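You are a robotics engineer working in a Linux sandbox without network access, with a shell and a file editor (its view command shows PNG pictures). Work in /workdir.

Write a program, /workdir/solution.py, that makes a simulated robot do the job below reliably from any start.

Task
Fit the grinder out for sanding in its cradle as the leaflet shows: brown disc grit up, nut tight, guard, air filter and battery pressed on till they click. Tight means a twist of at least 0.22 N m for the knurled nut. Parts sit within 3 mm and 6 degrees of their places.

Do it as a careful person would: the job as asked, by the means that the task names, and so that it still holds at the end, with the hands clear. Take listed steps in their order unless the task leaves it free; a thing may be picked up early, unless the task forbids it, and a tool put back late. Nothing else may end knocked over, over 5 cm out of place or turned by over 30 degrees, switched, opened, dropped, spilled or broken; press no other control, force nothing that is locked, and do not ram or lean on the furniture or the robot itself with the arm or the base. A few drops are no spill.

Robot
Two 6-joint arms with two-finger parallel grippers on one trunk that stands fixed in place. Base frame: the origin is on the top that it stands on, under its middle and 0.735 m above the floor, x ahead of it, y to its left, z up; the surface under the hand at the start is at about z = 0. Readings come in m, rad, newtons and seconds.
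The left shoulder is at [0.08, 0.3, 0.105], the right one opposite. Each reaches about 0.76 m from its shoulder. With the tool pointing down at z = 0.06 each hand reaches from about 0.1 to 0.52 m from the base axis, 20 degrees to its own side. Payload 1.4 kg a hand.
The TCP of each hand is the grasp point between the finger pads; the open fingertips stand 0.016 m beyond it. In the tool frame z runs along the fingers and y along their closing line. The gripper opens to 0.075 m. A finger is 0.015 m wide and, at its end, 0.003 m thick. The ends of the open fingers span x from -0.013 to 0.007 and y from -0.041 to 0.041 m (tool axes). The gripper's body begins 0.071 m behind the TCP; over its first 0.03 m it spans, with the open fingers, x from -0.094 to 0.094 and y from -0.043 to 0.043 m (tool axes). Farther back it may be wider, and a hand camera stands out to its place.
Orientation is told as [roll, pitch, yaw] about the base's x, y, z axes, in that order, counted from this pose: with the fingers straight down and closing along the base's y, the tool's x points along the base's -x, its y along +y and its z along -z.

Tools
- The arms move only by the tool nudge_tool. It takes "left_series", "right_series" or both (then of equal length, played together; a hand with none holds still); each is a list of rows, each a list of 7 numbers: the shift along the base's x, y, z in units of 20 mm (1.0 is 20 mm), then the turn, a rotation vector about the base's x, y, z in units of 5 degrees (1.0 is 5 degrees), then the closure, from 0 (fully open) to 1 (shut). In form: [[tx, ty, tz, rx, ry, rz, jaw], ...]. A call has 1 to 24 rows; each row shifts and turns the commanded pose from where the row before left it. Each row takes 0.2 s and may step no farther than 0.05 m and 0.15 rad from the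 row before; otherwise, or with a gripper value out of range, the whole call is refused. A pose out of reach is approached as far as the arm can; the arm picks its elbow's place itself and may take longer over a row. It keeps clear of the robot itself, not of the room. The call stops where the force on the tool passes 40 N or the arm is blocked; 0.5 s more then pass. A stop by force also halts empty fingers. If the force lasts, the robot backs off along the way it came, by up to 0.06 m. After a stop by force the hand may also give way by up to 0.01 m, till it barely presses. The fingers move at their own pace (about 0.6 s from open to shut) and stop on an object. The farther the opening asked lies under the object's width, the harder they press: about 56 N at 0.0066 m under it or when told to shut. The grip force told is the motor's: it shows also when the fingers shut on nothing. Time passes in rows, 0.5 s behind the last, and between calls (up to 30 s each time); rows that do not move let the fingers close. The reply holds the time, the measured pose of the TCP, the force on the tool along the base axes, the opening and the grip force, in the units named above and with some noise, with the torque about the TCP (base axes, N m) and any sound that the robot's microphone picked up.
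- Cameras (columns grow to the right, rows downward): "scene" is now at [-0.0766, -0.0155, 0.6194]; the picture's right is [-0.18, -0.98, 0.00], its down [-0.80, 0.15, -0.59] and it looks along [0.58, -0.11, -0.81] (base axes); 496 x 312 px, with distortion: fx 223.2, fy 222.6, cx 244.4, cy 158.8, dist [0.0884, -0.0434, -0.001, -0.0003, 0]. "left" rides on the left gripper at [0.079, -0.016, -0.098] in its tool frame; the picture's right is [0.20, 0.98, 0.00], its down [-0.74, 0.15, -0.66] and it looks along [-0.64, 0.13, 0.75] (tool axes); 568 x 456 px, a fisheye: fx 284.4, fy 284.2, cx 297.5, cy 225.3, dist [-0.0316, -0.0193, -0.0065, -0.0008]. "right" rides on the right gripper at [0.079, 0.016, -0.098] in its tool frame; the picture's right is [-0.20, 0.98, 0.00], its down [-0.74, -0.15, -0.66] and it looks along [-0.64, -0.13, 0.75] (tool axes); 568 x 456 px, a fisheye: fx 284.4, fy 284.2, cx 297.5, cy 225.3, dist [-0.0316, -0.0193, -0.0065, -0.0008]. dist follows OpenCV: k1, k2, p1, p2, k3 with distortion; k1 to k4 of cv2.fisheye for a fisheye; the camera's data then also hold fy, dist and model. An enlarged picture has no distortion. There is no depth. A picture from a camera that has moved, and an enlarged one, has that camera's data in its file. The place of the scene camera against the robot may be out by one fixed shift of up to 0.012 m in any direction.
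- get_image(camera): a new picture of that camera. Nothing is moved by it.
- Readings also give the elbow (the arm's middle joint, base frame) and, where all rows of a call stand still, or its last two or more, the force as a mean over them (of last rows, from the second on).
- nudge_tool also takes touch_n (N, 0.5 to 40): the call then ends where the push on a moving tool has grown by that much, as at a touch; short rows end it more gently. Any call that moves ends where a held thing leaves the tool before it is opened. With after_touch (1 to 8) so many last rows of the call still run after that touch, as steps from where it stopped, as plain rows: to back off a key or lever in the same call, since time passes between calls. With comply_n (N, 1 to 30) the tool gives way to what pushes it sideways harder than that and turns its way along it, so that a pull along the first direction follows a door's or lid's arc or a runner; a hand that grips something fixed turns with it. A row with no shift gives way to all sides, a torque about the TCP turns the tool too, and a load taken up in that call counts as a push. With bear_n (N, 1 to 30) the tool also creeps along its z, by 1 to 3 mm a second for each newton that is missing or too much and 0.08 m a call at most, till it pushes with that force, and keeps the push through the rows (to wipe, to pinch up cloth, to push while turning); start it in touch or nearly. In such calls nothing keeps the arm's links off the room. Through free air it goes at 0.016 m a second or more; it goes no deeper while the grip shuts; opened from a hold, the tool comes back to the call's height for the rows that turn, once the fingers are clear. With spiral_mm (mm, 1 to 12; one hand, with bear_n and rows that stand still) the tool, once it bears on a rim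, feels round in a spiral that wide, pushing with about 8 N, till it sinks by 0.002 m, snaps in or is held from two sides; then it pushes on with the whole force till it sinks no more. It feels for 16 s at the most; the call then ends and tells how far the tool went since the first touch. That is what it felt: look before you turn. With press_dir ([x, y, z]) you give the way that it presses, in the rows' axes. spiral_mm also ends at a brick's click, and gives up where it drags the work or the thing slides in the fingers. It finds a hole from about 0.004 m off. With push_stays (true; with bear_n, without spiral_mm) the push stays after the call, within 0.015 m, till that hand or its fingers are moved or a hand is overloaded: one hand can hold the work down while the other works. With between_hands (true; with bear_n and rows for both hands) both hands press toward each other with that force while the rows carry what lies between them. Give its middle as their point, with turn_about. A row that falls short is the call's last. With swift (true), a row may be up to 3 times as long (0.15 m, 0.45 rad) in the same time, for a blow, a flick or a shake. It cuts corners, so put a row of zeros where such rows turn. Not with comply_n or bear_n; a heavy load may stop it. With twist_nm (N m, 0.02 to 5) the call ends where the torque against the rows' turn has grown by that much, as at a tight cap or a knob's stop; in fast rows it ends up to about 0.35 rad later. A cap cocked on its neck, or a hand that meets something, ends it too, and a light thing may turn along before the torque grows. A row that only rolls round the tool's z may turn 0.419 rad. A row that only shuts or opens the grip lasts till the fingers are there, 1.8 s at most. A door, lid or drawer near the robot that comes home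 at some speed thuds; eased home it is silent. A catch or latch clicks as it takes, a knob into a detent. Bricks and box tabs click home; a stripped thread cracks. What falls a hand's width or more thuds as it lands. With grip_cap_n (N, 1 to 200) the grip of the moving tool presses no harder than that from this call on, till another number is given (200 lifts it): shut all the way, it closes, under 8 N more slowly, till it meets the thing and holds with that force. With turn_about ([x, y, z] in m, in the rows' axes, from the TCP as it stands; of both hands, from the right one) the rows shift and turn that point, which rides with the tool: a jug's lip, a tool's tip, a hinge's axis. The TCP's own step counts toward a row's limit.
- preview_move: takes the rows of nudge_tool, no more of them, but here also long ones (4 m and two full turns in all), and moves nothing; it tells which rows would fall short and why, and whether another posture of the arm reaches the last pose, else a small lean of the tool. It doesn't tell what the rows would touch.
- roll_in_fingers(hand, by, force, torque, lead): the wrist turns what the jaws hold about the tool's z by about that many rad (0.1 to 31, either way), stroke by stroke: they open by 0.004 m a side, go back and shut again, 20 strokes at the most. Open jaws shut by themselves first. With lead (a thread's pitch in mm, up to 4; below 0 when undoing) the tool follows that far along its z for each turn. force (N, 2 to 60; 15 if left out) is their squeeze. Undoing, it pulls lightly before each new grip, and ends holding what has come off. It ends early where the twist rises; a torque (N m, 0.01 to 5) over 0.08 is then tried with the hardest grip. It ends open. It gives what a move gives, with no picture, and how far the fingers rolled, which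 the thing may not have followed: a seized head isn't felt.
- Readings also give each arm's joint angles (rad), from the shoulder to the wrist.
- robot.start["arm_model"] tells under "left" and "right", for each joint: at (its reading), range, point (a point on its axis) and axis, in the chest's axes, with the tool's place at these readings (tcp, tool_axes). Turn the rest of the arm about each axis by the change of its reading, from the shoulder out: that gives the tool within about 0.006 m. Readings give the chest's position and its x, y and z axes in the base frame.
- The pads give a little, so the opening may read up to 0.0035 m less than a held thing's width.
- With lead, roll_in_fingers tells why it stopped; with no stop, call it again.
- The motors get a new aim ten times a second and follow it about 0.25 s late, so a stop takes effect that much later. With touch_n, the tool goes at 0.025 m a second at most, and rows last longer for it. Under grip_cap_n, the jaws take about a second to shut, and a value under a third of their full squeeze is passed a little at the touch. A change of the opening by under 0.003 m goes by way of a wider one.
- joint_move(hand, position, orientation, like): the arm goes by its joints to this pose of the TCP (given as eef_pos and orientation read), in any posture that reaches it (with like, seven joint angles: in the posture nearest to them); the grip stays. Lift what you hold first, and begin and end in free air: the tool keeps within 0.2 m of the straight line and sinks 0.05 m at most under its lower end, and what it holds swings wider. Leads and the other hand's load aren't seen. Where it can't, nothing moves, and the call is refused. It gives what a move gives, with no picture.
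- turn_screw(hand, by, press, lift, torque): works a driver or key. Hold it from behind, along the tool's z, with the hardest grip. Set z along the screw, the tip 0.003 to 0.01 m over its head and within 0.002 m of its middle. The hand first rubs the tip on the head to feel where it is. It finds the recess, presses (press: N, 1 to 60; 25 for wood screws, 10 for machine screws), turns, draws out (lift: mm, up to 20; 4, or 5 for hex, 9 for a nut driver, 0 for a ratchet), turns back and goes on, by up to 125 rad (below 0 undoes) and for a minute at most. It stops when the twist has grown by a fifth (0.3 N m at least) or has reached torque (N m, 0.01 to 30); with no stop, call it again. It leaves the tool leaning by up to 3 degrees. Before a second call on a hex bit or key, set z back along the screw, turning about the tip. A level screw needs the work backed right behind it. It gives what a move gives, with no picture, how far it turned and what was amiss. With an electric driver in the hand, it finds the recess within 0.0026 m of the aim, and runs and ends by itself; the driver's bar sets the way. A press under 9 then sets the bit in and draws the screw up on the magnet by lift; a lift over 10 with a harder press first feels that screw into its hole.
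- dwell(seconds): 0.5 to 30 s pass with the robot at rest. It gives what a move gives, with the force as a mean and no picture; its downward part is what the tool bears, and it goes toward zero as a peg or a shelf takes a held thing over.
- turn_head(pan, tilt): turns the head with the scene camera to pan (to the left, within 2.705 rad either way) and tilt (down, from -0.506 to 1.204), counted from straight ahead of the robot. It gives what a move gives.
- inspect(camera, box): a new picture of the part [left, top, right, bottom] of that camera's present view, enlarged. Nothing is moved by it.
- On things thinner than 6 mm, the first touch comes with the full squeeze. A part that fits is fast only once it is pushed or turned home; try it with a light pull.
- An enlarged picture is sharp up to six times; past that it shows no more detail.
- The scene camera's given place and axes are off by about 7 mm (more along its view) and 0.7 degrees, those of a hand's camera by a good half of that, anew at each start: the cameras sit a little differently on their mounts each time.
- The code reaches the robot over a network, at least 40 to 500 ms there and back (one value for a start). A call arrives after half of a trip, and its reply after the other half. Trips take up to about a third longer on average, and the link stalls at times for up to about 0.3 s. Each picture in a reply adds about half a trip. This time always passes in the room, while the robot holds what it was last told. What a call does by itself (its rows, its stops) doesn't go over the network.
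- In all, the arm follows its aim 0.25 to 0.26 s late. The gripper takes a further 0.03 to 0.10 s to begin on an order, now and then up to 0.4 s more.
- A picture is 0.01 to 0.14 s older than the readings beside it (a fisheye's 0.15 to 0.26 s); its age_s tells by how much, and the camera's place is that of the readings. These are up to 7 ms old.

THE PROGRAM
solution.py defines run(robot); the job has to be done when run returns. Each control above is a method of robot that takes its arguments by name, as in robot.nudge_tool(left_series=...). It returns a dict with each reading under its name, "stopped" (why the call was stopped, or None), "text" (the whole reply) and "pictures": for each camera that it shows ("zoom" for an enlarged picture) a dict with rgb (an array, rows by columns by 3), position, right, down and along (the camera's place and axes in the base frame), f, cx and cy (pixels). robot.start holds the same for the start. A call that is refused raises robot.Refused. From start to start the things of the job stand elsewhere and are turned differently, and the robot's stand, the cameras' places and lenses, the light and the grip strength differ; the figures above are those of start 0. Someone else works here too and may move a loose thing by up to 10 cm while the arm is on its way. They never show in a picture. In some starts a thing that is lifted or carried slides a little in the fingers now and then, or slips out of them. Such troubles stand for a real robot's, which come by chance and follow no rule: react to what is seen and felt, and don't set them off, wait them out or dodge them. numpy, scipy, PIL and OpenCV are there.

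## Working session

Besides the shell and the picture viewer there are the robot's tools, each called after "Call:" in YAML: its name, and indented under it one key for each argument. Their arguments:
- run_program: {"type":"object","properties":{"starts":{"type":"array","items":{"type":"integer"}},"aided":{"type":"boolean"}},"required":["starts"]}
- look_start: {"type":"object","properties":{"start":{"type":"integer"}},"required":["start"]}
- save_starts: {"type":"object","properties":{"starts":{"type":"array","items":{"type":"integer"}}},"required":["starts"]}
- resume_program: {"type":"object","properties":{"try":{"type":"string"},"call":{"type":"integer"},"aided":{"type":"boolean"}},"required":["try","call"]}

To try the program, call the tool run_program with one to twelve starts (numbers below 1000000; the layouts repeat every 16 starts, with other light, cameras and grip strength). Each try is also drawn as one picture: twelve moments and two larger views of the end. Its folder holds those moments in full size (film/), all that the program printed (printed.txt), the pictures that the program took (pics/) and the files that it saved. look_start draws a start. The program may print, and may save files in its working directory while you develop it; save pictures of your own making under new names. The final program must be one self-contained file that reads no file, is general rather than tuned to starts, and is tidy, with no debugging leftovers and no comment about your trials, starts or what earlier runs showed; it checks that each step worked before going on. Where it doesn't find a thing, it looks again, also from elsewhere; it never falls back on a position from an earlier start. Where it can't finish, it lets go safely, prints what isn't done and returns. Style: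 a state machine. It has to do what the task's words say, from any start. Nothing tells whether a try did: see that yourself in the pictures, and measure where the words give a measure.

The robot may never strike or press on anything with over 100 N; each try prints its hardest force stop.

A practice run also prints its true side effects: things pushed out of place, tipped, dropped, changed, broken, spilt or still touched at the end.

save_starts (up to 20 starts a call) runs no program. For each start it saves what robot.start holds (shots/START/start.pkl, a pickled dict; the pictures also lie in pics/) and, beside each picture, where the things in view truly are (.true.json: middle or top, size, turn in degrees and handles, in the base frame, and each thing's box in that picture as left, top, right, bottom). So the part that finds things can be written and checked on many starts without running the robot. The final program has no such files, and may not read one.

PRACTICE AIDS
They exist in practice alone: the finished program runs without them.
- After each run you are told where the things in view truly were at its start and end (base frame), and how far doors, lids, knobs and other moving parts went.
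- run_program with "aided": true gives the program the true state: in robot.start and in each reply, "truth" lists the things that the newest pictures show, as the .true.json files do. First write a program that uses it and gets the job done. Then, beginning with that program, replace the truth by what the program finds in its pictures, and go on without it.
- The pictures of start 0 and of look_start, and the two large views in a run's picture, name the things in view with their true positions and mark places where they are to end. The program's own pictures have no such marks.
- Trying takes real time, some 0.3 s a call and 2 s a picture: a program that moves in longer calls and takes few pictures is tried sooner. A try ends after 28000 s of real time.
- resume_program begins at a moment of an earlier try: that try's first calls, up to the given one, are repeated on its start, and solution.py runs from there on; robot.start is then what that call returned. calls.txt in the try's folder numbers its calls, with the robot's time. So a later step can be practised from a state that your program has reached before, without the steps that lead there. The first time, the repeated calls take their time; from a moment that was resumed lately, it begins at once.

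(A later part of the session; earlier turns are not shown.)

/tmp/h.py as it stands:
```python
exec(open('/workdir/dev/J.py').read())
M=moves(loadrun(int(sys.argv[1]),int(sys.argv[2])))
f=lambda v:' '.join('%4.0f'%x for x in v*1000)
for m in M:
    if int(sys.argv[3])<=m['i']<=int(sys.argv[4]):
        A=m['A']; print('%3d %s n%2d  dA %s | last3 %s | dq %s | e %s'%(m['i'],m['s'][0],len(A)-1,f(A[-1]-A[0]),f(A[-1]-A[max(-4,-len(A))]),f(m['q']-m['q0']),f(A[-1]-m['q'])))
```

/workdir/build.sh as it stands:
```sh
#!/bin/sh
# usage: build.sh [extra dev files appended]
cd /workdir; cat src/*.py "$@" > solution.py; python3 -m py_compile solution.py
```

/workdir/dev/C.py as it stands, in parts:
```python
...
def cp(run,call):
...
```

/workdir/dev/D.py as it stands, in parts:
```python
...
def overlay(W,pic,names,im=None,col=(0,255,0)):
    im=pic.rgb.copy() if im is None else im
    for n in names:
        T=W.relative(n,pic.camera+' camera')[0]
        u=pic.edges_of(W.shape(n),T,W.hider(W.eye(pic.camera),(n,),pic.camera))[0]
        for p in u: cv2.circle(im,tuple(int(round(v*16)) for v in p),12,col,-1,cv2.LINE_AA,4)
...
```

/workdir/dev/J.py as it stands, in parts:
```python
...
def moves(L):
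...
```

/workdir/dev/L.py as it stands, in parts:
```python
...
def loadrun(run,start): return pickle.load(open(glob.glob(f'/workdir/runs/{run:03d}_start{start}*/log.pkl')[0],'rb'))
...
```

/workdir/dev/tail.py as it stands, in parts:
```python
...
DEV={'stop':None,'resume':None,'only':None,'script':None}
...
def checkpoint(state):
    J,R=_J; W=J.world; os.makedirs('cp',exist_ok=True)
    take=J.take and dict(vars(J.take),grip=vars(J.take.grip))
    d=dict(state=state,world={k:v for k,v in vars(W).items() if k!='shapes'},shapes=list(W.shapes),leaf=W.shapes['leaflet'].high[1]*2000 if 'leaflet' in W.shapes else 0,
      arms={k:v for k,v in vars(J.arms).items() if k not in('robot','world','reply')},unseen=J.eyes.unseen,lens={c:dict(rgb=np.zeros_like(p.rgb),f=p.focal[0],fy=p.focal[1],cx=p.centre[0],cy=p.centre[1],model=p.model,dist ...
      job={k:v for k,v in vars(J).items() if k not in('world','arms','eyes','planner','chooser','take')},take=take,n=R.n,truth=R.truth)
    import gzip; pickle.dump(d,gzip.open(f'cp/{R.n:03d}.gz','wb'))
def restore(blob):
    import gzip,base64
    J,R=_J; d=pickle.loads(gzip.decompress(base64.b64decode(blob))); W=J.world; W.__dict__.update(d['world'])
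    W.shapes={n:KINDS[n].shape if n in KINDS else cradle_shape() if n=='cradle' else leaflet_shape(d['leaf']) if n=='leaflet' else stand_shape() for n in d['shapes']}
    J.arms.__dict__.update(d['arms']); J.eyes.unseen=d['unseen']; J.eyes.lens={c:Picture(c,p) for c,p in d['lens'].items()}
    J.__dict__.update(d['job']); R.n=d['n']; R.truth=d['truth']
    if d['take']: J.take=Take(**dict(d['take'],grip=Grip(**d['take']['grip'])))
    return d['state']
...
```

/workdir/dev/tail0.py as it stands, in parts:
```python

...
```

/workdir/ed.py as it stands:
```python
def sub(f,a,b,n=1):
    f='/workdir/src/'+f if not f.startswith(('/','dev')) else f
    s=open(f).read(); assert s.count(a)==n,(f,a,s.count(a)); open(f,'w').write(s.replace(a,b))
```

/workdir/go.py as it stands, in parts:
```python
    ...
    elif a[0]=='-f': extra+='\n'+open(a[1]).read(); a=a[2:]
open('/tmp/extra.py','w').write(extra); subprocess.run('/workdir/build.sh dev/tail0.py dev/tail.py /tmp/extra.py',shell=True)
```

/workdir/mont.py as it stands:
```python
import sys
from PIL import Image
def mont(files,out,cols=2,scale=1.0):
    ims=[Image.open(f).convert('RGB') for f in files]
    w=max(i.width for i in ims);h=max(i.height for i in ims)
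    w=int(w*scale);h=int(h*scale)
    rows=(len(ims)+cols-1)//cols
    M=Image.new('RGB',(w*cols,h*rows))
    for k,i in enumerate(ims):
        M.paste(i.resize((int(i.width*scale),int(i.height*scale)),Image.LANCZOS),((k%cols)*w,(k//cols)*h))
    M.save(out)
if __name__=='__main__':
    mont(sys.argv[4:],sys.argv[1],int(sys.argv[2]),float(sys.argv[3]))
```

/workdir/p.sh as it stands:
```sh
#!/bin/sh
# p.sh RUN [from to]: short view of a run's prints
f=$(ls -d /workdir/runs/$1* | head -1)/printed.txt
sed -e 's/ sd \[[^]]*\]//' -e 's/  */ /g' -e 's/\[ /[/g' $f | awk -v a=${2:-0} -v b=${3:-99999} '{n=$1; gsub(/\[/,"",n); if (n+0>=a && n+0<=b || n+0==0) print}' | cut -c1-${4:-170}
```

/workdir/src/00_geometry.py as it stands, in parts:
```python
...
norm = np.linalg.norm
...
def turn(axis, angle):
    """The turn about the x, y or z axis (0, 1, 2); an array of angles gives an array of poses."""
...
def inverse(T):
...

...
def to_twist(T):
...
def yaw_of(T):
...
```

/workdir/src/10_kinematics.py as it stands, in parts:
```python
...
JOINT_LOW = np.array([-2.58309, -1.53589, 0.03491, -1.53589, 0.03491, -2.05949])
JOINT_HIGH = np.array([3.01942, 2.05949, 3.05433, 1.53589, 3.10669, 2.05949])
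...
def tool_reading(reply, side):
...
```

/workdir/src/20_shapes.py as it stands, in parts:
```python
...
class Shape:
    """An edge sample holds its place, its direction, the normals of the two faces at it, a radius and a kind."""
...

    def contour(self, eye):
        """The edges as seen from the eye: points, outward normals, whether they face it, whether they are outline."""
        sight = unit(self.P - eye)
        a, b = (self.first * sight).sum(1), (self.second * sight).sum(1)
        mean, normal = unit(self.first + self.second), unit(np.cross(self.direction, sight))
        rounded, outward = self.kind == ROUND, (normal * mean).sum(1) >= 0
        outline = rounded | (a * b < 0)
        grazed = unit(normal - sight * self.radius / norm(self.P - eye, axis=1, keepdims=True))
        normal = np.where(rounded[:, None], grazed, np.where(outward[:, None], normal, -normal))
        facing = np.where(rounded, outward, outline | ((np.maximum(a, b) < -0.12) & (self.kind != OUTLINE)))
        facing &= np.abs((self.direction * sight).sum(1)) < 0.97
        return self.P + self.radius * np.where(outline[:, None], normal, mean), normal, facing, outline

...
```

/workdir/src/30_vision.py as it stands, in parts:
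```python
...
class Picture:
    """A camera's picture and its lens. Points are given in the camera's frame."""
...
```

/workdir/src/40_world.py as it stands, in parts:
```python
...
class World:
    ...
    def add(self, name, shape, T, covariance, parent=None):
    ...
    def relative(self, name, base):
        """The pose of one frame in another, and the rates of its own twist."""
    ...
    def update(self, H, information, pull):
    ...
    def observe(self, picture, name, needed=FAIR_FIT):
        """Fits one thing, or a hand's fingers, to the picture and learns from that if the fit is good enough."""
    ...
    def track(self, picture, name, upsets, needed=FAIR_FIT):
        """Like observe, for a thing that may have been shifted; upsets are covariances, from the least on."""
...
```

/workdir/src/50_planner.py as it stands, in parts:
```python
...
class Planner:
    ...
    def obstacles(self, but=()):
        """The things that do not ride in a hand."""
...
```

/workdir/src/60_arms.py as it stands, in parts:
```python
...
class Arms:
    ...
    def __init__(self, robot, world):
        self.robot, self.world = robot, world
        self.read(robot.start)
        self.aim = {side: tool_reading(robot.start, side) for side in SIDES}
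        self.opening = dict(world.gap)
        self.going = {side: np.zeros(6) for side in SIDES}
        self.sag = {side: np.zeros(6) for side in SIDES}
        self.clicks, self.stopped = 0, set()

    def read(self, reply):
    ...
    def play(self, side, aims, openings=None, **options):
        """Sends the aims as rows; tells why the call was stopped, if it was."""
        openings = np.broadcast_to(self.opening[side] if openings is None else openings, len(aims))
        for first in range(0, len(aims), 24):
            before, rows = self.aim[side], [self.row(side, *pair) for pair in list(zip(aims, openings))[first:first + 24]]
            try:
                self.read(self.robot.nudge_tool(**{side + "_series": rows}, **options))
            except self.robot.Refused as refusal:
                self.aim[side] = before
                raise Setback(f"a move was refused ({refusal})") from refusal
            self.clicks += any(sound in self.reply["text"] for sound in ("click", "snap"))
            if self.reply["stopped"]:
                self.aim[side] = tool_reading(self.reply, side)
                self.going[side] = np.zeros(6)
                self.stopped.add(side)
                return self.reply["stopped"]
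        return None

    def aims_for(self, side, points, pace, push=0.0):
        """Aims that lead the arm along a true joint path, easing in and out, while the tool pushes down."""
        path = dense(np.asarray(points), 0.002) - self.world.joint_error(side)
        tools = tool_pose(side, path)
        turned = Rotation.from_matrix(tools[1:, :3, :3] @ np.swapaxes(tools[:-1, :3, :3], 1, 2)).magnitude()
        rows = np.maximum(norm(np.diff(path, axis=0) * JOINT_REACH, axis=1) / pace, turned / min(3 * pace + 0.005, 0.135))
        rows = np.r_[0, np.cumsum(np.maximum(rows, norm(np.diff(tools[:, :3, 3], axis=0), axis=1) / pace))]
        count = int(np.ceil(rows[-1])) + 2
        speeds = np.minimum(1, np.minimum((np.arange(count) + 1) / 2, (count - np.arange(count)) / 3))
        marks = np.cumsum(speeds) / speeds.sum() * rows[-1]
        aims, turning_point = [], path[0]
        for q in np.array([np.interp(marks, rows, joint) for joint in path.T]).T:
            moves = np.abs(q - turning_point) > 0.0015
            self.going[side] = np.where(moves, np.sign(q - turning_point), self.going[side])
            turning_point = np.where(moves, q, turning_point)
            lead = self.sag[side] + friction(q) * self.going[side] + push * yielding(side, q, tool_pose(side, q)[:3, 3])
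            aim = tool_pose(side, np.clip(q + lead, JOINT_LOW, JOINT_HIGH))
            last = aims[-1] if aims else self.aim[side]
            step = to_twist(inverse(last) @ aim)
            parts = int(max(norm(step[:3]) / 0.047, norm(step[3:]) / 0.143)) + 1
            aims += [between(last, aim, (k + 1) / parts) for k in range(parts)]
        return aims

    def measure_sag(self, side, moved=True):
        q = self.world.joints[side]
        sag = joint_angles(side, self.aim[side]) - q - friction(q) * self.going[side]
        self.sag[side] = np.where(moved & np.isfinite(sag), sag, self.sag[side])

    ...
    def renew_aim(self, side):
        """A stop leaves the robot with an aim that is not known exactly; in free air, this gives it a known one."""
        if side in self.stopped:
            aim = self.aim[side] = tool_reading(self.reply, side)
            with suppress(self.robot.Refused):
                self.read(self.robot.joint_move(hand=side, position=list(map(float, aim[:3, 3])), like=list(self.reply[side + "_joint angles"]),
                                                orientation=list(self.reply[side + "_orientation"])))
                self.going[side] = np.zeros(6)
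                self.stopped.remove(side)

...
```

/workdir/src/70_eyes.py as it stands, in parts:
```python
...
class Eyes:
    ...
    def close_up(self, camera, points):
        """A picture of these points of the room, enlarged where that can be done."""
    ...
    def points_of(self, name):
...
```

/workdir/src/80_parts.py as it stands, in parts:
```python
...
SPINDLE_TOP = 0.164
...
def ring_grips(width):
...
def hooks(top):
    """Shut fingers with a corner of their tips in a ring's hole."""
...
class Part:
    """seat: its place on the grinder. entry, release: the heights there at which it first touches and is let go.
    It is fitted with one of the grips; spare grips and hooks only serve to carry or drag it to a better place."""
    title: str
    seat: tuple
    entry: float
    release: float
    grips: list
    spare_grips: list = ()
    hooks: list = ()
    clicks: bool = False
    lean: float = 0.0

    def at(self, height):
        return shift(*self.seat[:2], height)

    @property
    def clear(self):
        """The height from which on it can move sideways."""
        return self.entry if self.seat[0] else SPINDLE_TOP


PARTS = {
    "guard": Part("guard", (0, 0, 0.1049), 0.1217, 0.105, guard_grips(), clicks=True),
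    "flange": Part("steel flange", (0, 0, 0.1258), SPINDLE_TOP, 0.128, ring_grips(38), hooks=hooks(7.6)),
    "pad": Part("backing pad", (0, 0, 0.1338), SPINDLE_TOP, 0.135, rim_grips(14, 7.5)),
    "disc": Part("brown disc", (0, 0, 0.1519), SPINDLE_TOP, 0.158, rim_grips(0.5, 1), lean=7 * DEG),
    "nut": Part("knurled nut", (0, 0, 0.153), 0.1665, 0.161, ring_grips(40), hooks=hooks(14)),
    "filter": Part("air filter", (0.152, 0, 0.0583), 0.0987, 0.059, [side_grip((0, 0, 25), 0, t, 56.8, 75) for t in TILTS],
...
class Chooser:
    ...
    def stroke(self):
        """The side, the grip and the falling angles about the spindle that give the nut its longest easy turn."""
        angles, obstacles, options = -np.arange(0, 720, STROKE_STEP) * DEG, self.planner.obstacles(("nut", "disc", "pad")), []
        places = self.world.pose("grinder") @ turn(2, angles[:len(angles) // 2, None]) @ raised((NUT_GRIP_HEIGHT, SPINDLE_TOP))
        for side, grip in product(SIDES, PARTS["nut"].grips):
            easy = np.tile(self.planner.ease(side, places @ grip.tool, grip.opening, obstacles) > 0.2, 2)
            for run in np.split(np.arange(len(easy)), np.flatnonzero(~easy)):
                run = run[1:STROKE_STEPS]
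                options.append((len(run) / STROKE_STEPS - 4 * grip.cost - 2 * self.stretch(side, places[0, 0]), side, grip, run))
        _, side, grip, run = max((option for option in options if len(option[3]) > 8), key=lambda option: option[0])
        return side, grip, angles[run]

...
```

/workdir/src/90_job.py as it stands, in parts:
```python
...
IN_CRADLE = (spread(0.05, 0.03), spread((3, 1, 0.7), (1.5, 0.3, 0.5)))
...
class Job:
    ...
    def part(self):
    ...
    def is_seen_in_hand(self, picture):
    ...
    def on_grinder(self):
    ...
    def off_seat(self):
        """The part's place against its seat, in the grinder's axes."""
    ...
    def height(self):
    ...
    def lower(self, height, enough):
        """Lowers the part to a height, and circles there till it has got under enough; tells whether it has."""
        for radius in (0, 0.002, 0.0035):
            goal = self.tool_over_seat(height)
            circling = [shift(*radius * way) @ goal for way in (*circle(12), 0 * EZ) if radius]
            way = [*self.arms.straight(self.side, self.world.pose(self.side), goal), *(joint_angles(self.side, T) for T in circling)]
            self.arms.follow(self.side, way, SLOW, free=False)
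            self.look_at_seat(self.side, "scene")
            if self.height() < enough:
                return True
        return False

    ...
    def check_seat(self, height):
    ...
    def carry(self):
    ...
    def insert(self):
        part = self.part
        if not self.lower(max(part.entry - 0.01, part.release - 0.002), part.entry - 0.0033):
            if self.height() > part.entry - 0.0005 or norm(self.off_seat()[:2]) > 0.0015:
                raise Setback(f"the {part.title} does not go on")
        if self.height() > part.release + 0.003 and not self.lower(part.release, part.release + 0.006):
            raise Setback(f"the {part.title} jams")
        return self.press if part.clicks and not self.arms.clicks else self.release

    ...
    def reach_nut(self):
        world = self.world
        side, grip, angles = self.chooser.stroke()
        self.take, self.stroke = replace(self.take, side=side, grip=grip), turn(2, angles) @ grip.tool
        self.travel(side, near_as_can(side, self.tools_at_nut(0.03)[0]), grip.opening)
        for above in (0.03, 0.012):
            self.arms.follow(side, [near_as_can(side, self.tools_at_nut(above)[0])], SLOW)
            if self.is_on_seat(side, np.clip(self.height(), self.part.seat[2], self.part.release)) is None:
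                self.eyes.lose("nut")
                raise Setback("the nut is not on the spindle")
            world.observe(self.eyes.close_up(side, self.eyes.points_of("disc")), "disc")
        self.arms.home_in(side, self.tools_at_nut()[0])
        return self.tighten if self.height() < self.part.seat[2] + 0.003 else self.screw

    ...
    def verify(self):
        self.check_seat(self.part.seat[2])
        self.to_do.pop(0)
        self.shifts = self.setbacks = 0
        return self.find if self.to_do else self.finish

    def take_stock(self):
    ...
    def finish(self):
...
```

```bash
cd /workdir; python3 /tmp/h.py 26 5 173 190; cat > /tmp/a3.py <<'EOF'
exec(open('/workdir/dev/J.py').read())
np.set_printoptions(precision=3,suppress=True,linewidth=200)
L=loadrun(26,5)
for m in moves(L):
    if 181<=m['i']<=188: print(m['i'],'aim',m['A'][-1],'q',m['q'],L[m['i']][2]['right_eef_pos'],L[m['i']][2]['right_force'])
    if m['i']==183: print(m['A'])
EOF
python3 /tmp/a3.py; python3 mont.py /tmp/m.jpg 3 0.8 runs/026*/ov/182.jpg runs/026*/ov/184.jpg runs/026*/ov/185.jpg runs/026*/ov/190.jpg
```

```text
175 r n 8  dA   -1  -54   78  -46   31    1 | last3   -0   -2   13  -14   30    0 | dq   -4   -3   26  -41   -5   -7 | e   -7  -18    3  -23   15  -11
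178 r n12  dA   -5  -10   67  -49   -6   -2 | last3   -2   -3   13  -10    4   -5 | dq   -5   -2   57  -41  -10    0 | e   -6  -26   13  -31   19  -13
179 r n13  dA    5  -10   10   -7   11    5 | last3   -2   -3   13  -10    4   -5 | dq    4   -2   13  -12   15    5 | e   -6  -34   11  -26   15  -13
180 r n14  dA    1   -8   -2    6   -4    1 | last3   -2   -3   13  -10    4   -5 | dq    3   -6   -8   14   -6    3 | e   -8  -36   17  -34   17  -15
181 r n13  dA   -2   -2    6   -7    2   -2 | last3   -2   -3   13  -10    4   -5 | dq   -3   -3    6   -8    1   -5 | e   -7  -35   17  -33   17  -12
183 r n11  dA   -0  -12   67  -57    1   29 | last3   -0   -2   14  -12    0    0 | dq   -1  -12   56  -59    1    3 | e   -6  -35   27  -31   18   14
186 r n 1  dA    0    0    0    0    0    0 | last3    0    0    0    0    0    0 | dq    1   -0    2   -1   -1   -1 | e   -7  -35   26  -30   19   16
187 r n15  dA   25  -83  -50  123    7    9 | last3    2  -12   -2   14    1    1 | dq   -1  -45  -93  152   -2   -3 | e   18  -73   69  -59   28   28
188 r n14  dA -165  431 -624  503 -685 -1088 | last3   18  100  -83   88   42   -3 | dq -139  386 -678  509 -626 -1078 | e   -8  -27  123  -65  -31   19
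189 r n20  dA  -27 -102  177  -99  -80   59 | last3   -1   -5   15   -7   -5    3 | dq  -18  -80  225  -95  -69   33 | e  -18  -50   76  -69  -42   44
181 aim [0.92  0.392 1.169 0.869 1.703 0.059] q [0.927 0.427 1.152 0.902 1.686 0.072] [0.3653, 0.08, 0.1872] [5.8, 8.1, 3.2]
183 aim [0.92  0.379 1.236 0.812 1.704 0.089] q [0.926 0.415 1.208 0.843 1.686 0.074] [0.3671, 0.0818, 0.1794] [4.7, 7.2, 3.2]
[[0.92  0.392 1.169 0.869 1.703 0.059]
 [0.92  0.391 1.172 0.866 1.703 0.059]
 [0.92  0.39  1.179 0.86  1.703 0.06 ]
 [0.92  0.388 1.186 0.854 1.703 0.06 ]
 [0.92  0.387 1.193 0.848 1.704 0.06 ]
 [0.92  0.386 1.201 0.842 1.704 0.06 ]
 [0.92  0.384 1.208 0.836 1.704 0.061]
 [0.92  0.383 1.215 0.83  1.704 0.088]
 [0.92  0.382 1.222 0.824 1.704 0.088]
 [0.92  0.381 1.229 0.818 1.704 0.088]
 [0.92  0.38  1.233 0.814 1.704 0.088]
 [0.92  0.379 1.236 0.812 1.704 0.089]]
186 aim [0.92  0.379 1.236 0.812 1.704 0.089] q [0.927 0.414 1.21  0.842 1.685 0.073] [0.3665, 0.0821, 0.1789] [-0.1, 0.3, 0.2]
187 aim [0.944 0.296 1.186 0.935 1.711 0.097] q [0.926 0.369 1.117 0.994 1.683 0.069] [0.3531, 0.0637, 0.2156] [1.7, 0.9, -1.1]
188 aim [ 0.779  0.728  0.562  1.438  1.026 -0.99 ] q [ 0.787  0.755  0.439  1.503  1.057 -1.009] [0.3692, 0.0801, 0.219] [-0.9, -0.8, 1.1]
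```

View /tmp/m.jpg

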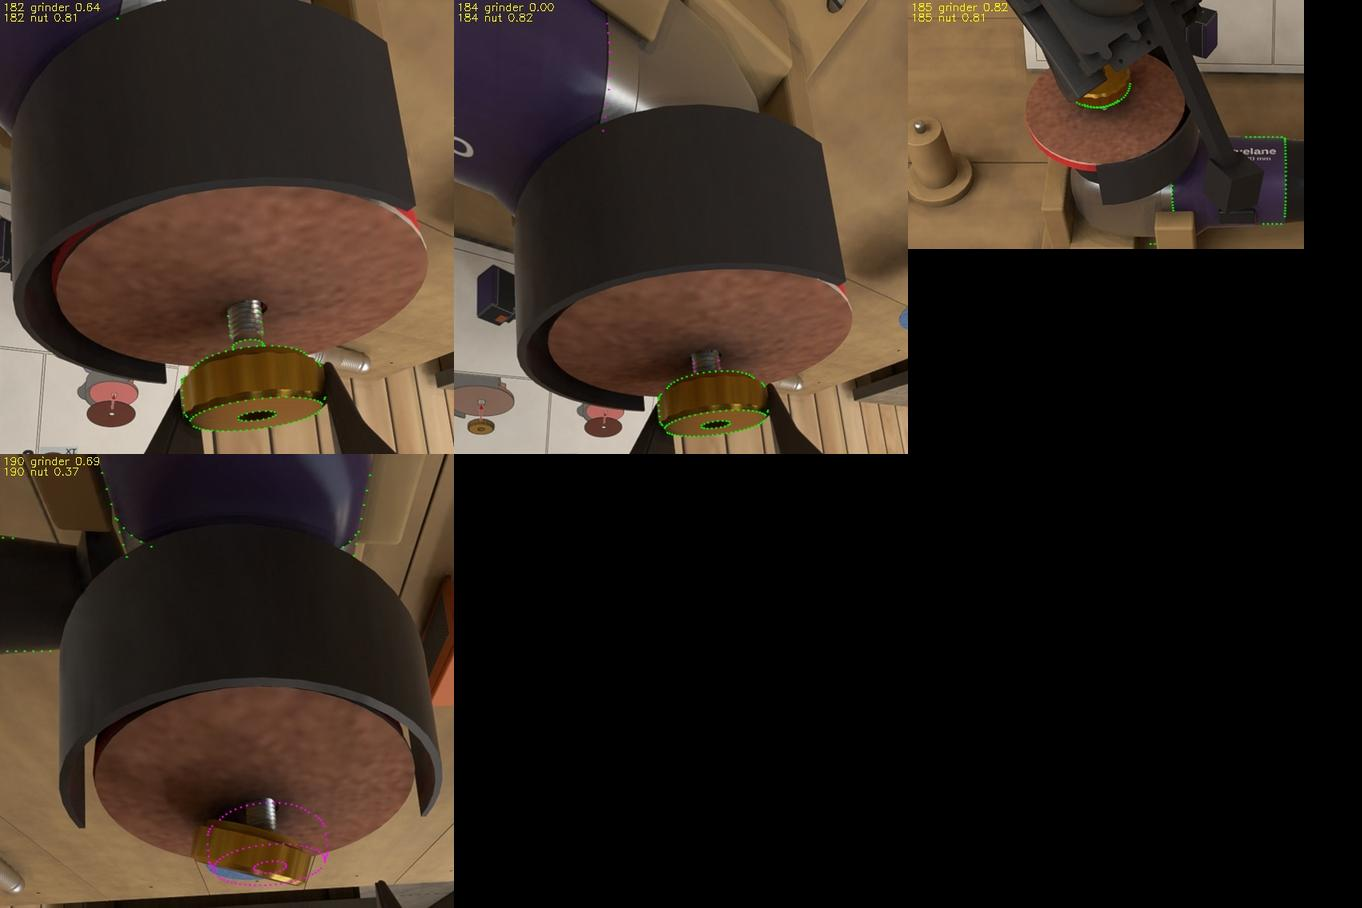

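```bash
cd /workdir; cat /tmp/f.py; python3 /tmp/f.py 26 5 brown; python3 /tmp/f.py 26 5 grinder; python3 /tmp/f.py 25 4 grinder;  python3 /tmp/f.py 24 7 grinder; ./p.sh 025 170 196 200 | grep -v "==" | cut -c1-150
```

```text
exec(open('/workdir/dev/L.py').read())
L=loadrun(int(sys.argv[1]),int(sys.argv[2])); last={}
for i,(n,k,d) in enumerate(L):
    for t in d.get('truth') or []:
        if any(w in t['name'] for w in sys.argv[3].split(',')):
            v=(tuple(t['centre']),t.get('tilt'),t['yaw'])
            if last.get(t['name'])!=v: print(i,n,t['name'],v)
            last[t['name']]=v
0 start brown sanding disc ((0.42, 0.24, 0.061), 0, -90.0)
136 nudge_tool brown sanding disc ((0.422, 0.24, 0.061), 2, -89.0)
137 nudge_tool brown sanding disc ((0.422, 0.241, 0.07), 36, -92.0)
139 nudge_tool brown sanding disc ((0.421, 0.241, 0.12), 38, -92.0)
140 inspect brown sanding disc ((0.421, 0.241, 0.119), 38, -92.0)
141 nudge_tool brown sanding disc ((0.357, 0.086, 0.191), 6, -136.0)
142 inspect brown sanding disc ((0.357, 0.086, 0.192), 6, -136.0)
144 nudge_tool brown sanding disc ((0.36, 0.091, 0.177), 6, -135.0)
145 inspect brown sanding disc ((0.36, 0.091, 0.176), 6, -135.0)
147 nudge_tool brown sanding disc ((0.362, 0.092, 0.168), 7, -134.0)
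148 nudge_tool brown sanding disc ((0.361, 0.091, 0.168), 7, -134.0)
149 nudge_tool brown sanding disc ((0.36, 0.089, 0.169), 6, -135.0)
150 nudge_tool brown sanding disc ((0.359, 0.089, 0.168), 6, -135.0)
152 nudge_tool brown sanding disc ((0.361, 0.09, 0.158), 6, -134.0)
154 inspect brown sanding disc ((0.361, 0.091, 0.158), 6, -134.0)
155 nudge_tool brown sanding disc ((0.361, 0.091, 0.156), 3, -134.0)
156 nudge_tool brown sanding disc ((0.36, 0.091, 0.153), 0, -133.0)
183 nudge_tool brown sanding disc ((0.358, 0.088, 0.153), 0, -134.0)
0 start cordless grinder ((0.411, -0.006, 0.096), 0, -90.0)
183 nudge_tool cordless grinder ((0.41, -0.008, 0.096), 0, -90.0)
0 start cordless grinder ((0.411, -0.006, 0.096), 0, -90.0)
182 nudge_tool cordless grinder ((0.41, -0.006, 0.096), 0, -90.0)
195 nudge_tool cordless grinder ((0.411, -0.006, 0.096), 0, -90.0)
196 nudge_tool cordless grinder ((0.41, -0.006, 0.096), 0, -90.0)
276 nudge_tool cordless grinder ((0.409, -0.006, 0.096), 0, -90.0)
302 nudge_tool cordless grinder ((0.413, -0.006, 0.094), 3, -90.0)
303 nudge_tool cordless grinder ((0.41, -0.006, 0.096), 0, -90.0)
319 nudge_tool cordless grinder ((0.412, -0.005, 0.095), 2, -90.0)
320 nudge_tool cordless grinder ((0.413, -0.005, 0.094), 3, -90.0)
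321 nudge_tool cordless grinder ((0.41, -0.005, 0.096), 0, -90.0)
331 nudge_tool cordless grinder ((0.41, -0.005, 0.096), 1, -90.0)
332 nudge_tool cordless grinder ((0.41, -0.005, 0.096), 0, -90.0)
347 nudge_tool cordless grinder ((0.41, -0.005, 0.096), 1, -90.0)
348 nudge_tool cordless grinder ((0.41, -0.005, 0.096), 0, -90.0)
361 nudge_tool cordless grinder ((0.413, -0.005, 0.094), 3, -90.0)
362 nudge_tool cordless grinder ((0.412, -0.005, 0.095), 2, -90.0)
363 nudge_tool cordless grinder ((0.41, -0.005, 0.096), 0, -90.0)
373 nudge_tool cordless grinder ((0.412, -0.005, 0.095), 2, -90.0)
374 nudge_tool cordless grinder ((0.41, -0.005, 0.096), 0, -90.0)
0 start cordless grinder ((0.411, -0.006, 0.096), 0, -90.0)
[0 1s] observe left left q0.86 n102 d [-4.1 -2.5 0.1] [0. 0.1 0.1]
[0 1s] observe right right q0.84 n102 d [-0.9 -0.7 2.2] [0.2 0.2 0. ]
[170 537s] track right nut q0.80 n117 d [-1.5 -0.1 -1.1] [0.1 0.7 -0.1]
[173 553s] track scene grinder q0.82 n105 d [-0. 0. -0.] [0. 0. 0.]
[173 553s] track scene nut q0.80 n58 d [-1.7 -0.9 -0.9] [-0.2 0.6 -0.1]
[174 556s] track right grinder q0.70 n41 d [0.5 0.2 -0.9] [-0.6 0. -0.2]
[174 556s] track right nut q0.78 n117 d [0.3 0. -0.2] [0.1 -0. 0. ]
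[174 556s] seat off [0.3 -1.4 38.9] lean 0.5 yaw 150.3 TRUE [357. 88. 200.] z193 tilt 1 yaw 179.0 gap 38.8 F [-4.9 -8.3 -7. ]
[176 566s] track right grinder q0.65 n28 d [0.8 3. 1.8] [0.3 0.2 -0.2]
[176 566s] track right nut q0.78 n117 d [0.1 -0. -0.1] [0. -0. 0.]
[177 568s] track scene grinder q0.84 n66 d [-1.2 -0.2 -0.2] [-0.1 -0. 0. ]
[177 568s] track scene nut q0.78 n54 d [-0.1 -0. 0. ] [-0. 0. -0.]
[177 568s] seat off [-1.6 3.2 15.8] lean 1.1 yaw 149.9 TRUE [363. 91. 177.] z170 tilt 0 yaw 178.0 gap 38.8 F [6.4 9. 4.6]
[178 574s] settle miss [3.3 -4.1 1.6]
[179 581s] settle miss [-1.7 0. 4. ]
[180 587s] settle miss [0.4 0.6 -0.5]
[181 590s] track right grinder q0.71 n25 d [0.5 1.3 1.3] [0.1 0.1 -0.1]
[181 590s] track right nut q0.77 n117 d [0.2 0. -0. ] [0.1 -0.1 0. ]
[181 590s] seat off [-1.5 -0.5 16.7] lean 0.1 yaw 149.9 TRUE [359. 90. 178.] z171 tilt 1 yaw 178.0 gap 38.8 F [5.2 7.4 3.1]
[183 602s] track right grinder q0.00 n0 d [0. 0. 0.] [0. 0. 0.]
[183 602s] track right nut q0.76 n118 d [0. -0. 0.] [0. 0.2 0. ]
[184 604s] track scene grinder q0.83 n58 d [0.2 -0. 0.1] [0.1 -0. -0.1]
[184 604s] track scene nut q0.81 n51 d [-0.5 0.2 -0.4] [0. 0.3 0. ]
[184 604s] seat off [-0.8 0.9 7.8] lean 0.3 yaw 150.3 TRUE [360. 90. 169.] z162 tilt 0 yaw 178.0 gap 38.8 F [4.6 7.5 5.5]
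[189 621s] track right grinder q0.76 n18 d [0.4 1.7 -0.7] [0.1 -0. -0.1]
[189 622s] track right nut q0.71 n117 d [1.4 0.3 0.4] [0.4 0.2 0. ]
[189 622s] on_seat ('right', np.float64(0.16078027729156347)) True off [-0.7 0.4 8.8] lean 0.4 yaw 150.0 TRUE [360. 90. 169.] z162 tilt 0 yaw 178.0 ga
[190 624s] observe right disc q0.84 n70 d [0.8 -0.3 0.9] [0.5 0.4 -0.1]
[192 628s] track right grinder q0.76 n15 d [-0.9 -1.3 0.6] [-0.1 0.1 0.1]
[192 628s] track right nut q0.75 n116 d [2.3 2.2 -0.9] [0.2 0.3 0.3]
[192 628s] on_seat ('right', 0.161) False off [-2.9 -0.6 7.3] lean 0.3 yaw 150.3 TRUE [360. 90. 169.] z162 tilt 0 yaw 178.0 gap 56.1 F [-4.8 -4.1 -3.6
[193 630s] observe right disc q0.85 n71 d [-0.8 -0.5 -0.4] [0. -0.1 0.2]
[194 639s] settle miss [1.9 0.9 -5.6]
[196 657s] twist 0.20 raw 0.13 hand [-0. -0.6 155.2] off [-2.5 0.1 7.8] lean 0.4 yaw 150.3 TRUE [360. 90. 169.] z162 tilt 0 yaw 71.0 gap 39.1 F [-1. -
Setback: the hand was stopped at the nut.
Setback: the hand was stopped at the nut.
Setback: the nut is not between the fingers.
Setback: the hand was stopped at the nut.
Setback: the nut is not between the fingers.
Setback: the hand was stopped at the nut.
Setback: the hand was stopped at the nut.
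Setback: the nut is not between the fingers.
Setback: the hand was stopped at the nut.
Not done: knurled nut, air filter, battery.
```

```bash
cd /workdir; cat > /tmp/e.py <<'EOF'
from ed import sub
sub('20_shapes.py','''    def contour(self, eye):''','''    def with_part(self, part, T):
        """This shape together with another that is fixed on it at pose T."""
        whole, A = Shape(), np.vstack(part.samples)
        A[:, :12] = np.hstack([carry(T, part.P), *(v @ T[:3, :3].T for v in (part.direction, part.first, part.second))])
        whole.samples, whole.solids = [*self.samples, A], self.solids + [carry(T, points) for points in part.solids]
        return whole.finish()

    def contour(self, eye):''')
sub('90_job.py','''        self.check_seat(self.part.seat[2])
        self.to_do.pop(0)
''','''        self.check_seat(self.part.seat[2])
        shapes, seat = self.world.shapes, self.part.at(self.part.seat[2]) @ turn(2, yaw_of(self.on_grinder()))
        shapes["grinder"] = shapes["grinder"].with_part(shapes.pop(self.name), seat)
        self.to_do.pop(0)
''')
sub('90_job.py','''            world.observe(self.eyes.close_up(side, self.eyes.points_of("disc")), "disc")
''','')
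sub('80_parts.py','self.planner.obstacles(("nut", "disc", "pad"))','self.planner.obstacles(("nut",))')
sub('80_parts.py','(0, 0, 0.153), 0.1665, 0.161','(0, 0, 0.153), SPINDLE_TOP, 0.161')
sub('90_job.py','''            if self.height() < enough:
                return True
''','''            if self.height() < enough and norm(self.off_seat()[:2]) < self.part.play:
                return True
''')
sub('90_job.py','''        if not self.lower(max(part.entry - 0.01, part.release - 0.002), part.entry - 0.0033):
''','''        if not self.lower(max(part.entry - 0.01, part.release - 0.002), max(part.entry - 0.0033, part.release + 0.002)):
''')
sub('80_parts.py','''    lean: float = 0.0

''','''    lean: float = 0.0
    play: float = 0.005

''')
sub('80_parts.py','ring_grips(40), hooks=hooks(14))','ring_grips(40), hooks=hooks(14), play=0.002)')
sub('60_arms.py','''            if self.reply["stopped"]:
                self.aim[side] = tool_reading(self.reply, side)
                self.going[side] = np.zeros(6)
                self.stopped.add(side)
                return self.reply["stopped"]
''','''            if self.reply["stopped"] or "out of reach" in self.reply["text"]:
                self.aim[side], self.going[side] = tool_reading(self.reply, side), np.zeros(6)
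                self.strayed.add(side)
            if self.reply["stopped"]:
                return self.reply["stopped"]
''')
sub('60_arms.py','self.clicks, self.stopped = 0','self.clicks, self.strayed = 0')
sub('60_arms.py','if side in self.stopped:','if side in self.strayed:')
sub('60_arms.py','self.stopped.remove(side)','self.strayed.remove(side)')
sub('60_arms.py','''        self.sag[side] = np.where(moved & np.isfinite(sag), sag, self.sag[side])''','''        self.sag[side] = np.where(moved & np.isfinite(sag) & (self.going[side] != 0), sag, self.sag[side])''')
sub('60_arms.py','np.clip(q + lead, JOINT_LOW, JOINT_HIGH)','np.clip(q + lead, JOINT_LOW + 0.01, JOINT_HIGH - 0.01)')
sub('dev/tail.py',"shapes=list(W.shapes),","shapes=list(W.shapes),gr=(W.shapes['grinder'].samples,W.shapes['grinder'].solids) if 'grinder' in W.shapes else None,")
sub('dev/tail.py',"    J.arms.__dict__.update(d['arms'])","    if d.get('gr'): g=Shape(); g.samples,g.solids=d['gr']; W.shapes['grinder']=g.finish()\n    J.arms.__dict__.update(d['arms'])")
sub('dev/C.py',"    J.arms.__dict__.update(d['arms'])","    if d.get('gr'): g=Shape(); g.samples,g.solids=d['gr']; W.shapes['grinder']=g.finish()\n    J.arms.__dict__.update(d['arms'])")
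EOF
python3 /tmp/e.py; ./go.py; cat > /tmp/a4.py <<'EOF'
exec(open('/workdir/dev/C.py').read())
# replay the looks of run 026 with the composite grinder
L=loadrun(26,5); J=cp('026',174); W=J.world
for n in ('guard','flange','pad','disc'):
    T=W.relative(n,'grinder')[0]; print(n,to_twist(inverse(PARTS[n].at(PARTS[n].seat[2]))@T)*(1000,1000,1000,57,57,57))
    W.shapes['grinder']=W.shapes['grinder'].with_part(W.shapes.pop(n),PARTS[n].at(PARTS[n].seat[2])@turn(2,yaw_of(T)))
ims=[]
for i in range(175,186):
    n,k,d=L[i]
    if n=='nudge_tool': J.arms.read(d)
    else:
        pic=Picture(k['camera'],d['pictures']['zoom'] if n=='inspect' else d['pictures'][k['camera']]); t0=time.time()
        f=W.track(pic,'grinder',IN_CRADLE); J.is_seen_in_hand(pic); tr={t['name']:np.array(t['centre'])*1000 for t in d['truth']}
        print(i,k['camera'],f.quality,f.count,J.off_seat()*1000,tr.get('knurled nut'),tr.get('brown sanding disc'),time.time()-t0); ims.append(cv2.resize(overlay(W,pic,['grinder','nut']),(500,500*pic.size[1]//pic.size[0])))
cv2.imwrite('/tmp/m.jpg',np.hstack([np.pad(m,((0,500-len(m)),(0,0),(0,0))) for m in ims[2:]])[...,::-1])
EOF
cat dev/L.py; python3 /tmp/a4.py
```

```text
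import glob,pickle,time,json,os,sys
for _f in sorted(glob.glob('/workdir/src/*.py')): exec(compile(open(_f).read(),_f,'exec'))
np.set_printoptions(precision=4,suppress=True,linewidth=190)
def loadrun(run,start): return pickle.load(open(glob.glob(f'/workdir/runs/{run:03d}_start{start}*/log.pkl')[0],'rb'))
def sheet(ims,cols,out='/tmp/a.png',scale=1):
    h=max(i.shape[0] for i in ims);w=max(i.shape[1] for i in ims);r=(len(ims)+cols-1)//cols
    M=np.zeros((h*r,w*cols,3),np.uint8)
    for k,i in enumerate(ims): M[k//cols*h:k//cols*h+i.shape[0],k%cols*w:k%cols*w+i.shape[1]]=i
    if scale!=1: M=cv2.resize(M,None,fx=scale,fy=scale,interpolation=cv2.INTER_AREA)
    cv2.imwrite(out,M[...,::-1])
guard [-0.3108 -0.0005  0.253  -0.1428 -0.1402 -0.5048]
flange [-0.3323  0.1151  0.2103 -2.0779 -0.7324 89.5641]
pad [  0.0141  -0.0423  -0.0654  -0.5433  -0.6936 -14.8467]
disc [-1.0088 -0.3645  1.0652 -0.8556 -0.7528 29.8447]
176 right 0.6132763715846111 251 [-1.5966  0.8386 30.5212] [359.  91. 191.] [360.  91. 153.] 1.0544822216033936
177 scene 0.6706625801560963 341 [-0.8827  0.2472 30.5425] [359.  90. 191.] [360.  91. 153.] 0.5747122764587402
182 right 0.6500486305528572 213 [ 0.2052  0.0695 17.5213] [359.  89. 179.] [360.  91. 153.] 1.1555707454681396
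184 right 0.6828995312497366 205 [-3.1863  3.4248 10.3592] [360.  91. 171.] [358.  88. 153.] 0.836627721786499
185 scene 0.7217361365106607 240 [-2.8959  2.6834  9.5575] [360.  91. 171.] [358.  88. 153.] 0.3783552646636963
```

View /tmp/m.jpg

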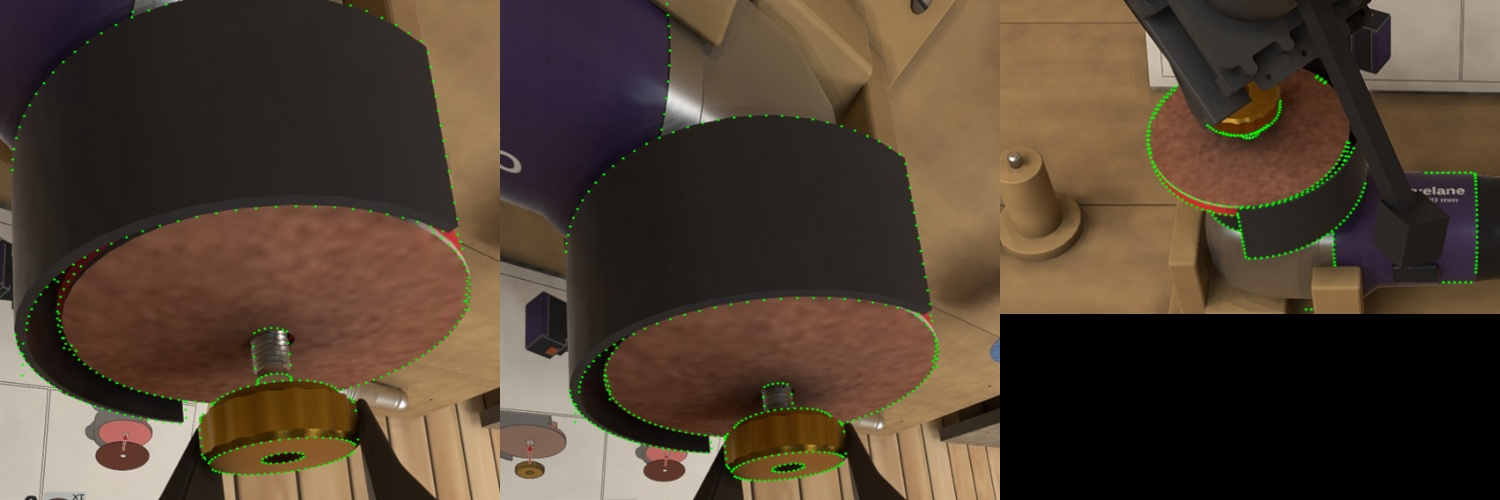

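```bash
cd /workdir; ./go.py -c "DEV['skip']=1; DEV['setbacks']=4"; python3 -c "import solution"
```

```text
(no output)
```

Call:
run_program:
  starts: [6]
  aided: true

```text
start 6: the program ran to its end; ended at 933 s after 353 calls; force stops 0; side effects: none; picture: runs/027_start6/film.png
truly, at the start (base frame, m): steel flange middle [0.082, 0.124, 0.004], turned -48.0 degrees; red backing pad middle [0.28, 0.24, 0.069], turned -90.0 degrees; brown sanding disc middle [0.42, 0.24, 0.061], turned -90.0 degrees; black guard middle [0.346, -0.379, 0.027], turned -16.0 degrees; knurled nut middle [0.271, -0.128, 0.007], turned -115.0 degrees; orange air filter middle [0.212, 0.032, 0.022], turned -35.0 degrees; battery pack middle [0.472, -0.26, 0.05], turned -13.0 degrees; blue sanding disc middle [0.36, 0.37, 0.061], turned -90.0 degrees; cordless grinder middle [0.411, -0.006, 0.096], turned -90.0 degrees; torch middle [0.67, 0.44, 0.022], turned -102.0 degrees; lid middle [0.67, -0.47, 0.153], turned -80.0 degrees; penetrating oil can middle [0.67, -0.47, 0.081], turned -80.0 degrees; leaflet middle [0.639, 0.017, 0.133], turned -83.0 degrees
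truly, at the end (base frame, m): red backing pad middle [0.358, 0.089, 0.143], turned -94.0 degrees; brown sanding disc middle [0.358, 0.088, 0.153], turned -136.0 degrees; black guard middle [0.359, 0.077, 0.132], turned -90.0 degrees; knurled nut middle [0.359, 0.088, 0.16], turned -79.0 degrees; orange air filter middle [0.359, -0.064, 0.08], turned -90.0 degrees; battery pack middle [0.36, -0.153, 0.078], turned -90.0 degrees; blue sanding disc middle [0.36, 0.37, 0.061], turned -90.0 degrees; lid middle [0.67, -0.47, 0.153], turned -80.0 degrees; penetrating oil can middle [0.67, -0.47, 0.081], turned -80.0 degrees
]
[336 1622s]   settle miss [ 1.5 -0.2  2.4]
[337 1626s]   settle miss [-0.   0.1 -1.2]
[338 1629s]     track right grinder q0.72 n146 d [-1.1 -0.4 -0.1] [-0.1  0.3  0.1]
[338 1629s]     track right battery q0.64 n202 d [-1.2 -3.7 -0.4] [-1.5  0.7  0.9]
[338 1629s]   seat  off [-0.4 -4.1 74.9] sd [0.2 0.6 0.4] lean 1.6 yaw 1.0 TRUE [ 360. -153.  150.] z98 tilt 2 yaw -89.0 gap 43.5 F [ 3.   2.4 -0.3]
[338 1629s] == insert ['battery'] right  off [-0.4 -4.1 74.9] sd [0.2 0.6 0.4] lean 1.6 yaw 1.0 TRUE [ 360. -153.  150.] z98 tilt 2 yaw -89.0 gap 43.5 F [ 3.   2.4 -0.3]
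[340 1641s]     track right grinder q0.70 n165 d [0.3 0.6 0.1] [ 0.2 -0.1 -0.1]
[340 1641s]     track right battery q0.65 n193 d [ 0.  0. -0.] [ 0. -0. -0.]
[341 1645s]     track scene grinder q0.75 n165 d [ 0.1 -0.3 -0. ] [-0.1 -0.   0. ]
[341 1645s]     track scene battery q0.72 n119 d [-0.1  1.2 -0.4] [ 0.3 -0.2 -0.3]
[341 1645s]   seat  off [ 0.1 -1.7 57.6] sd [0.2 0.4 0.3] lean 0.3 yaw -0.3 TRUE [ 360. -154.  133.] z82 tilt 1 yaw -90.0 gap 43.5 F [3.7 2.5 0.2]
[344 1667s]     track right grinder q0.71 n196 d [ 1.3  0.  -2.5] [ 0.7 -0.8  0. ]
[344 1667s]     track right battery q0.67 n164 d [ 0.  -0.3 -0. ] [-0.2 -0.  -0.1]
[345 1670s]     track scene grinder q0.76 n232 d [0.8 0.1 0. ] [ 0.2 -0.  -0. ]
[345 1670s]     track scene battery q0.80 n45 d [-0.  0. -0.] [-0.1  0.  -0. ]
[345 1670s]   seat  off [-0.8 -0.9  3.5] sd [0.2 0.5 0.3] lean 1.1 yaw -0.3 TRUE [ 360. -153.   80.] z30 tilt 1 yaw -90.0 gap 43.5 F [-0.6 -0.6  0.7]
[345 1671s] == press ['battery'] right  off [-0.8 -0.9  3.5] sd [0.2 0.5 0.3] lean 1.1 yaw -0.3 TRUE [ 360. -153.   80.] z30 tilt 1 yaw -90.0 gap 43.5 F [-0.6 -0.6  0.7]
[347 1679s]   PLAY None ['heard: snap']
[348 1683s] == release ['battery'] right  off [-0.2  0.   1.8] sd [0.9 0.9 0.8] lean 0.9 yaw -0.0 TRUE [ 360. -153.   78.] z28 tilt 1 yaw -90.0 gap 43.5 F [-0.2 -1.3  1.7]
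[350 1689s] == verify ['battery'] right  off [-0.2  0.   1.8] sd [0.9 0.9 0.8] lean 0.9 yaw -0.0 TRUE [ 360. -153.   78.] z28 tilt 0 yaw -90.0 gap 57.5 F [ 1.6 -1.9 -4.6]
[353 1695s]     track scene grinder q0.77 n235 d [-0.   0.1  0.1] [ 0.2 -0.   0. ]
[353 1696s]     track scene battery q0.77 n163 d [0.1 0.5 0.3] [-0.   0.4 -0.3]
[353 1696s]   on_seat ('scene', 0.028) True  off [0.1 0.3 0.4] sd [0.3 0.5 0.8] lean 0.4 yaw -0.3 TRUE [ 360. -153.   78.] z28 tilt 0 yaw -90.0 gap 57.5 F [-1.8  3.1 -7.7]
[353 1696s]   verified
[353 1696s] == finish [] right 
The grinder is fitted out for sanding.
```

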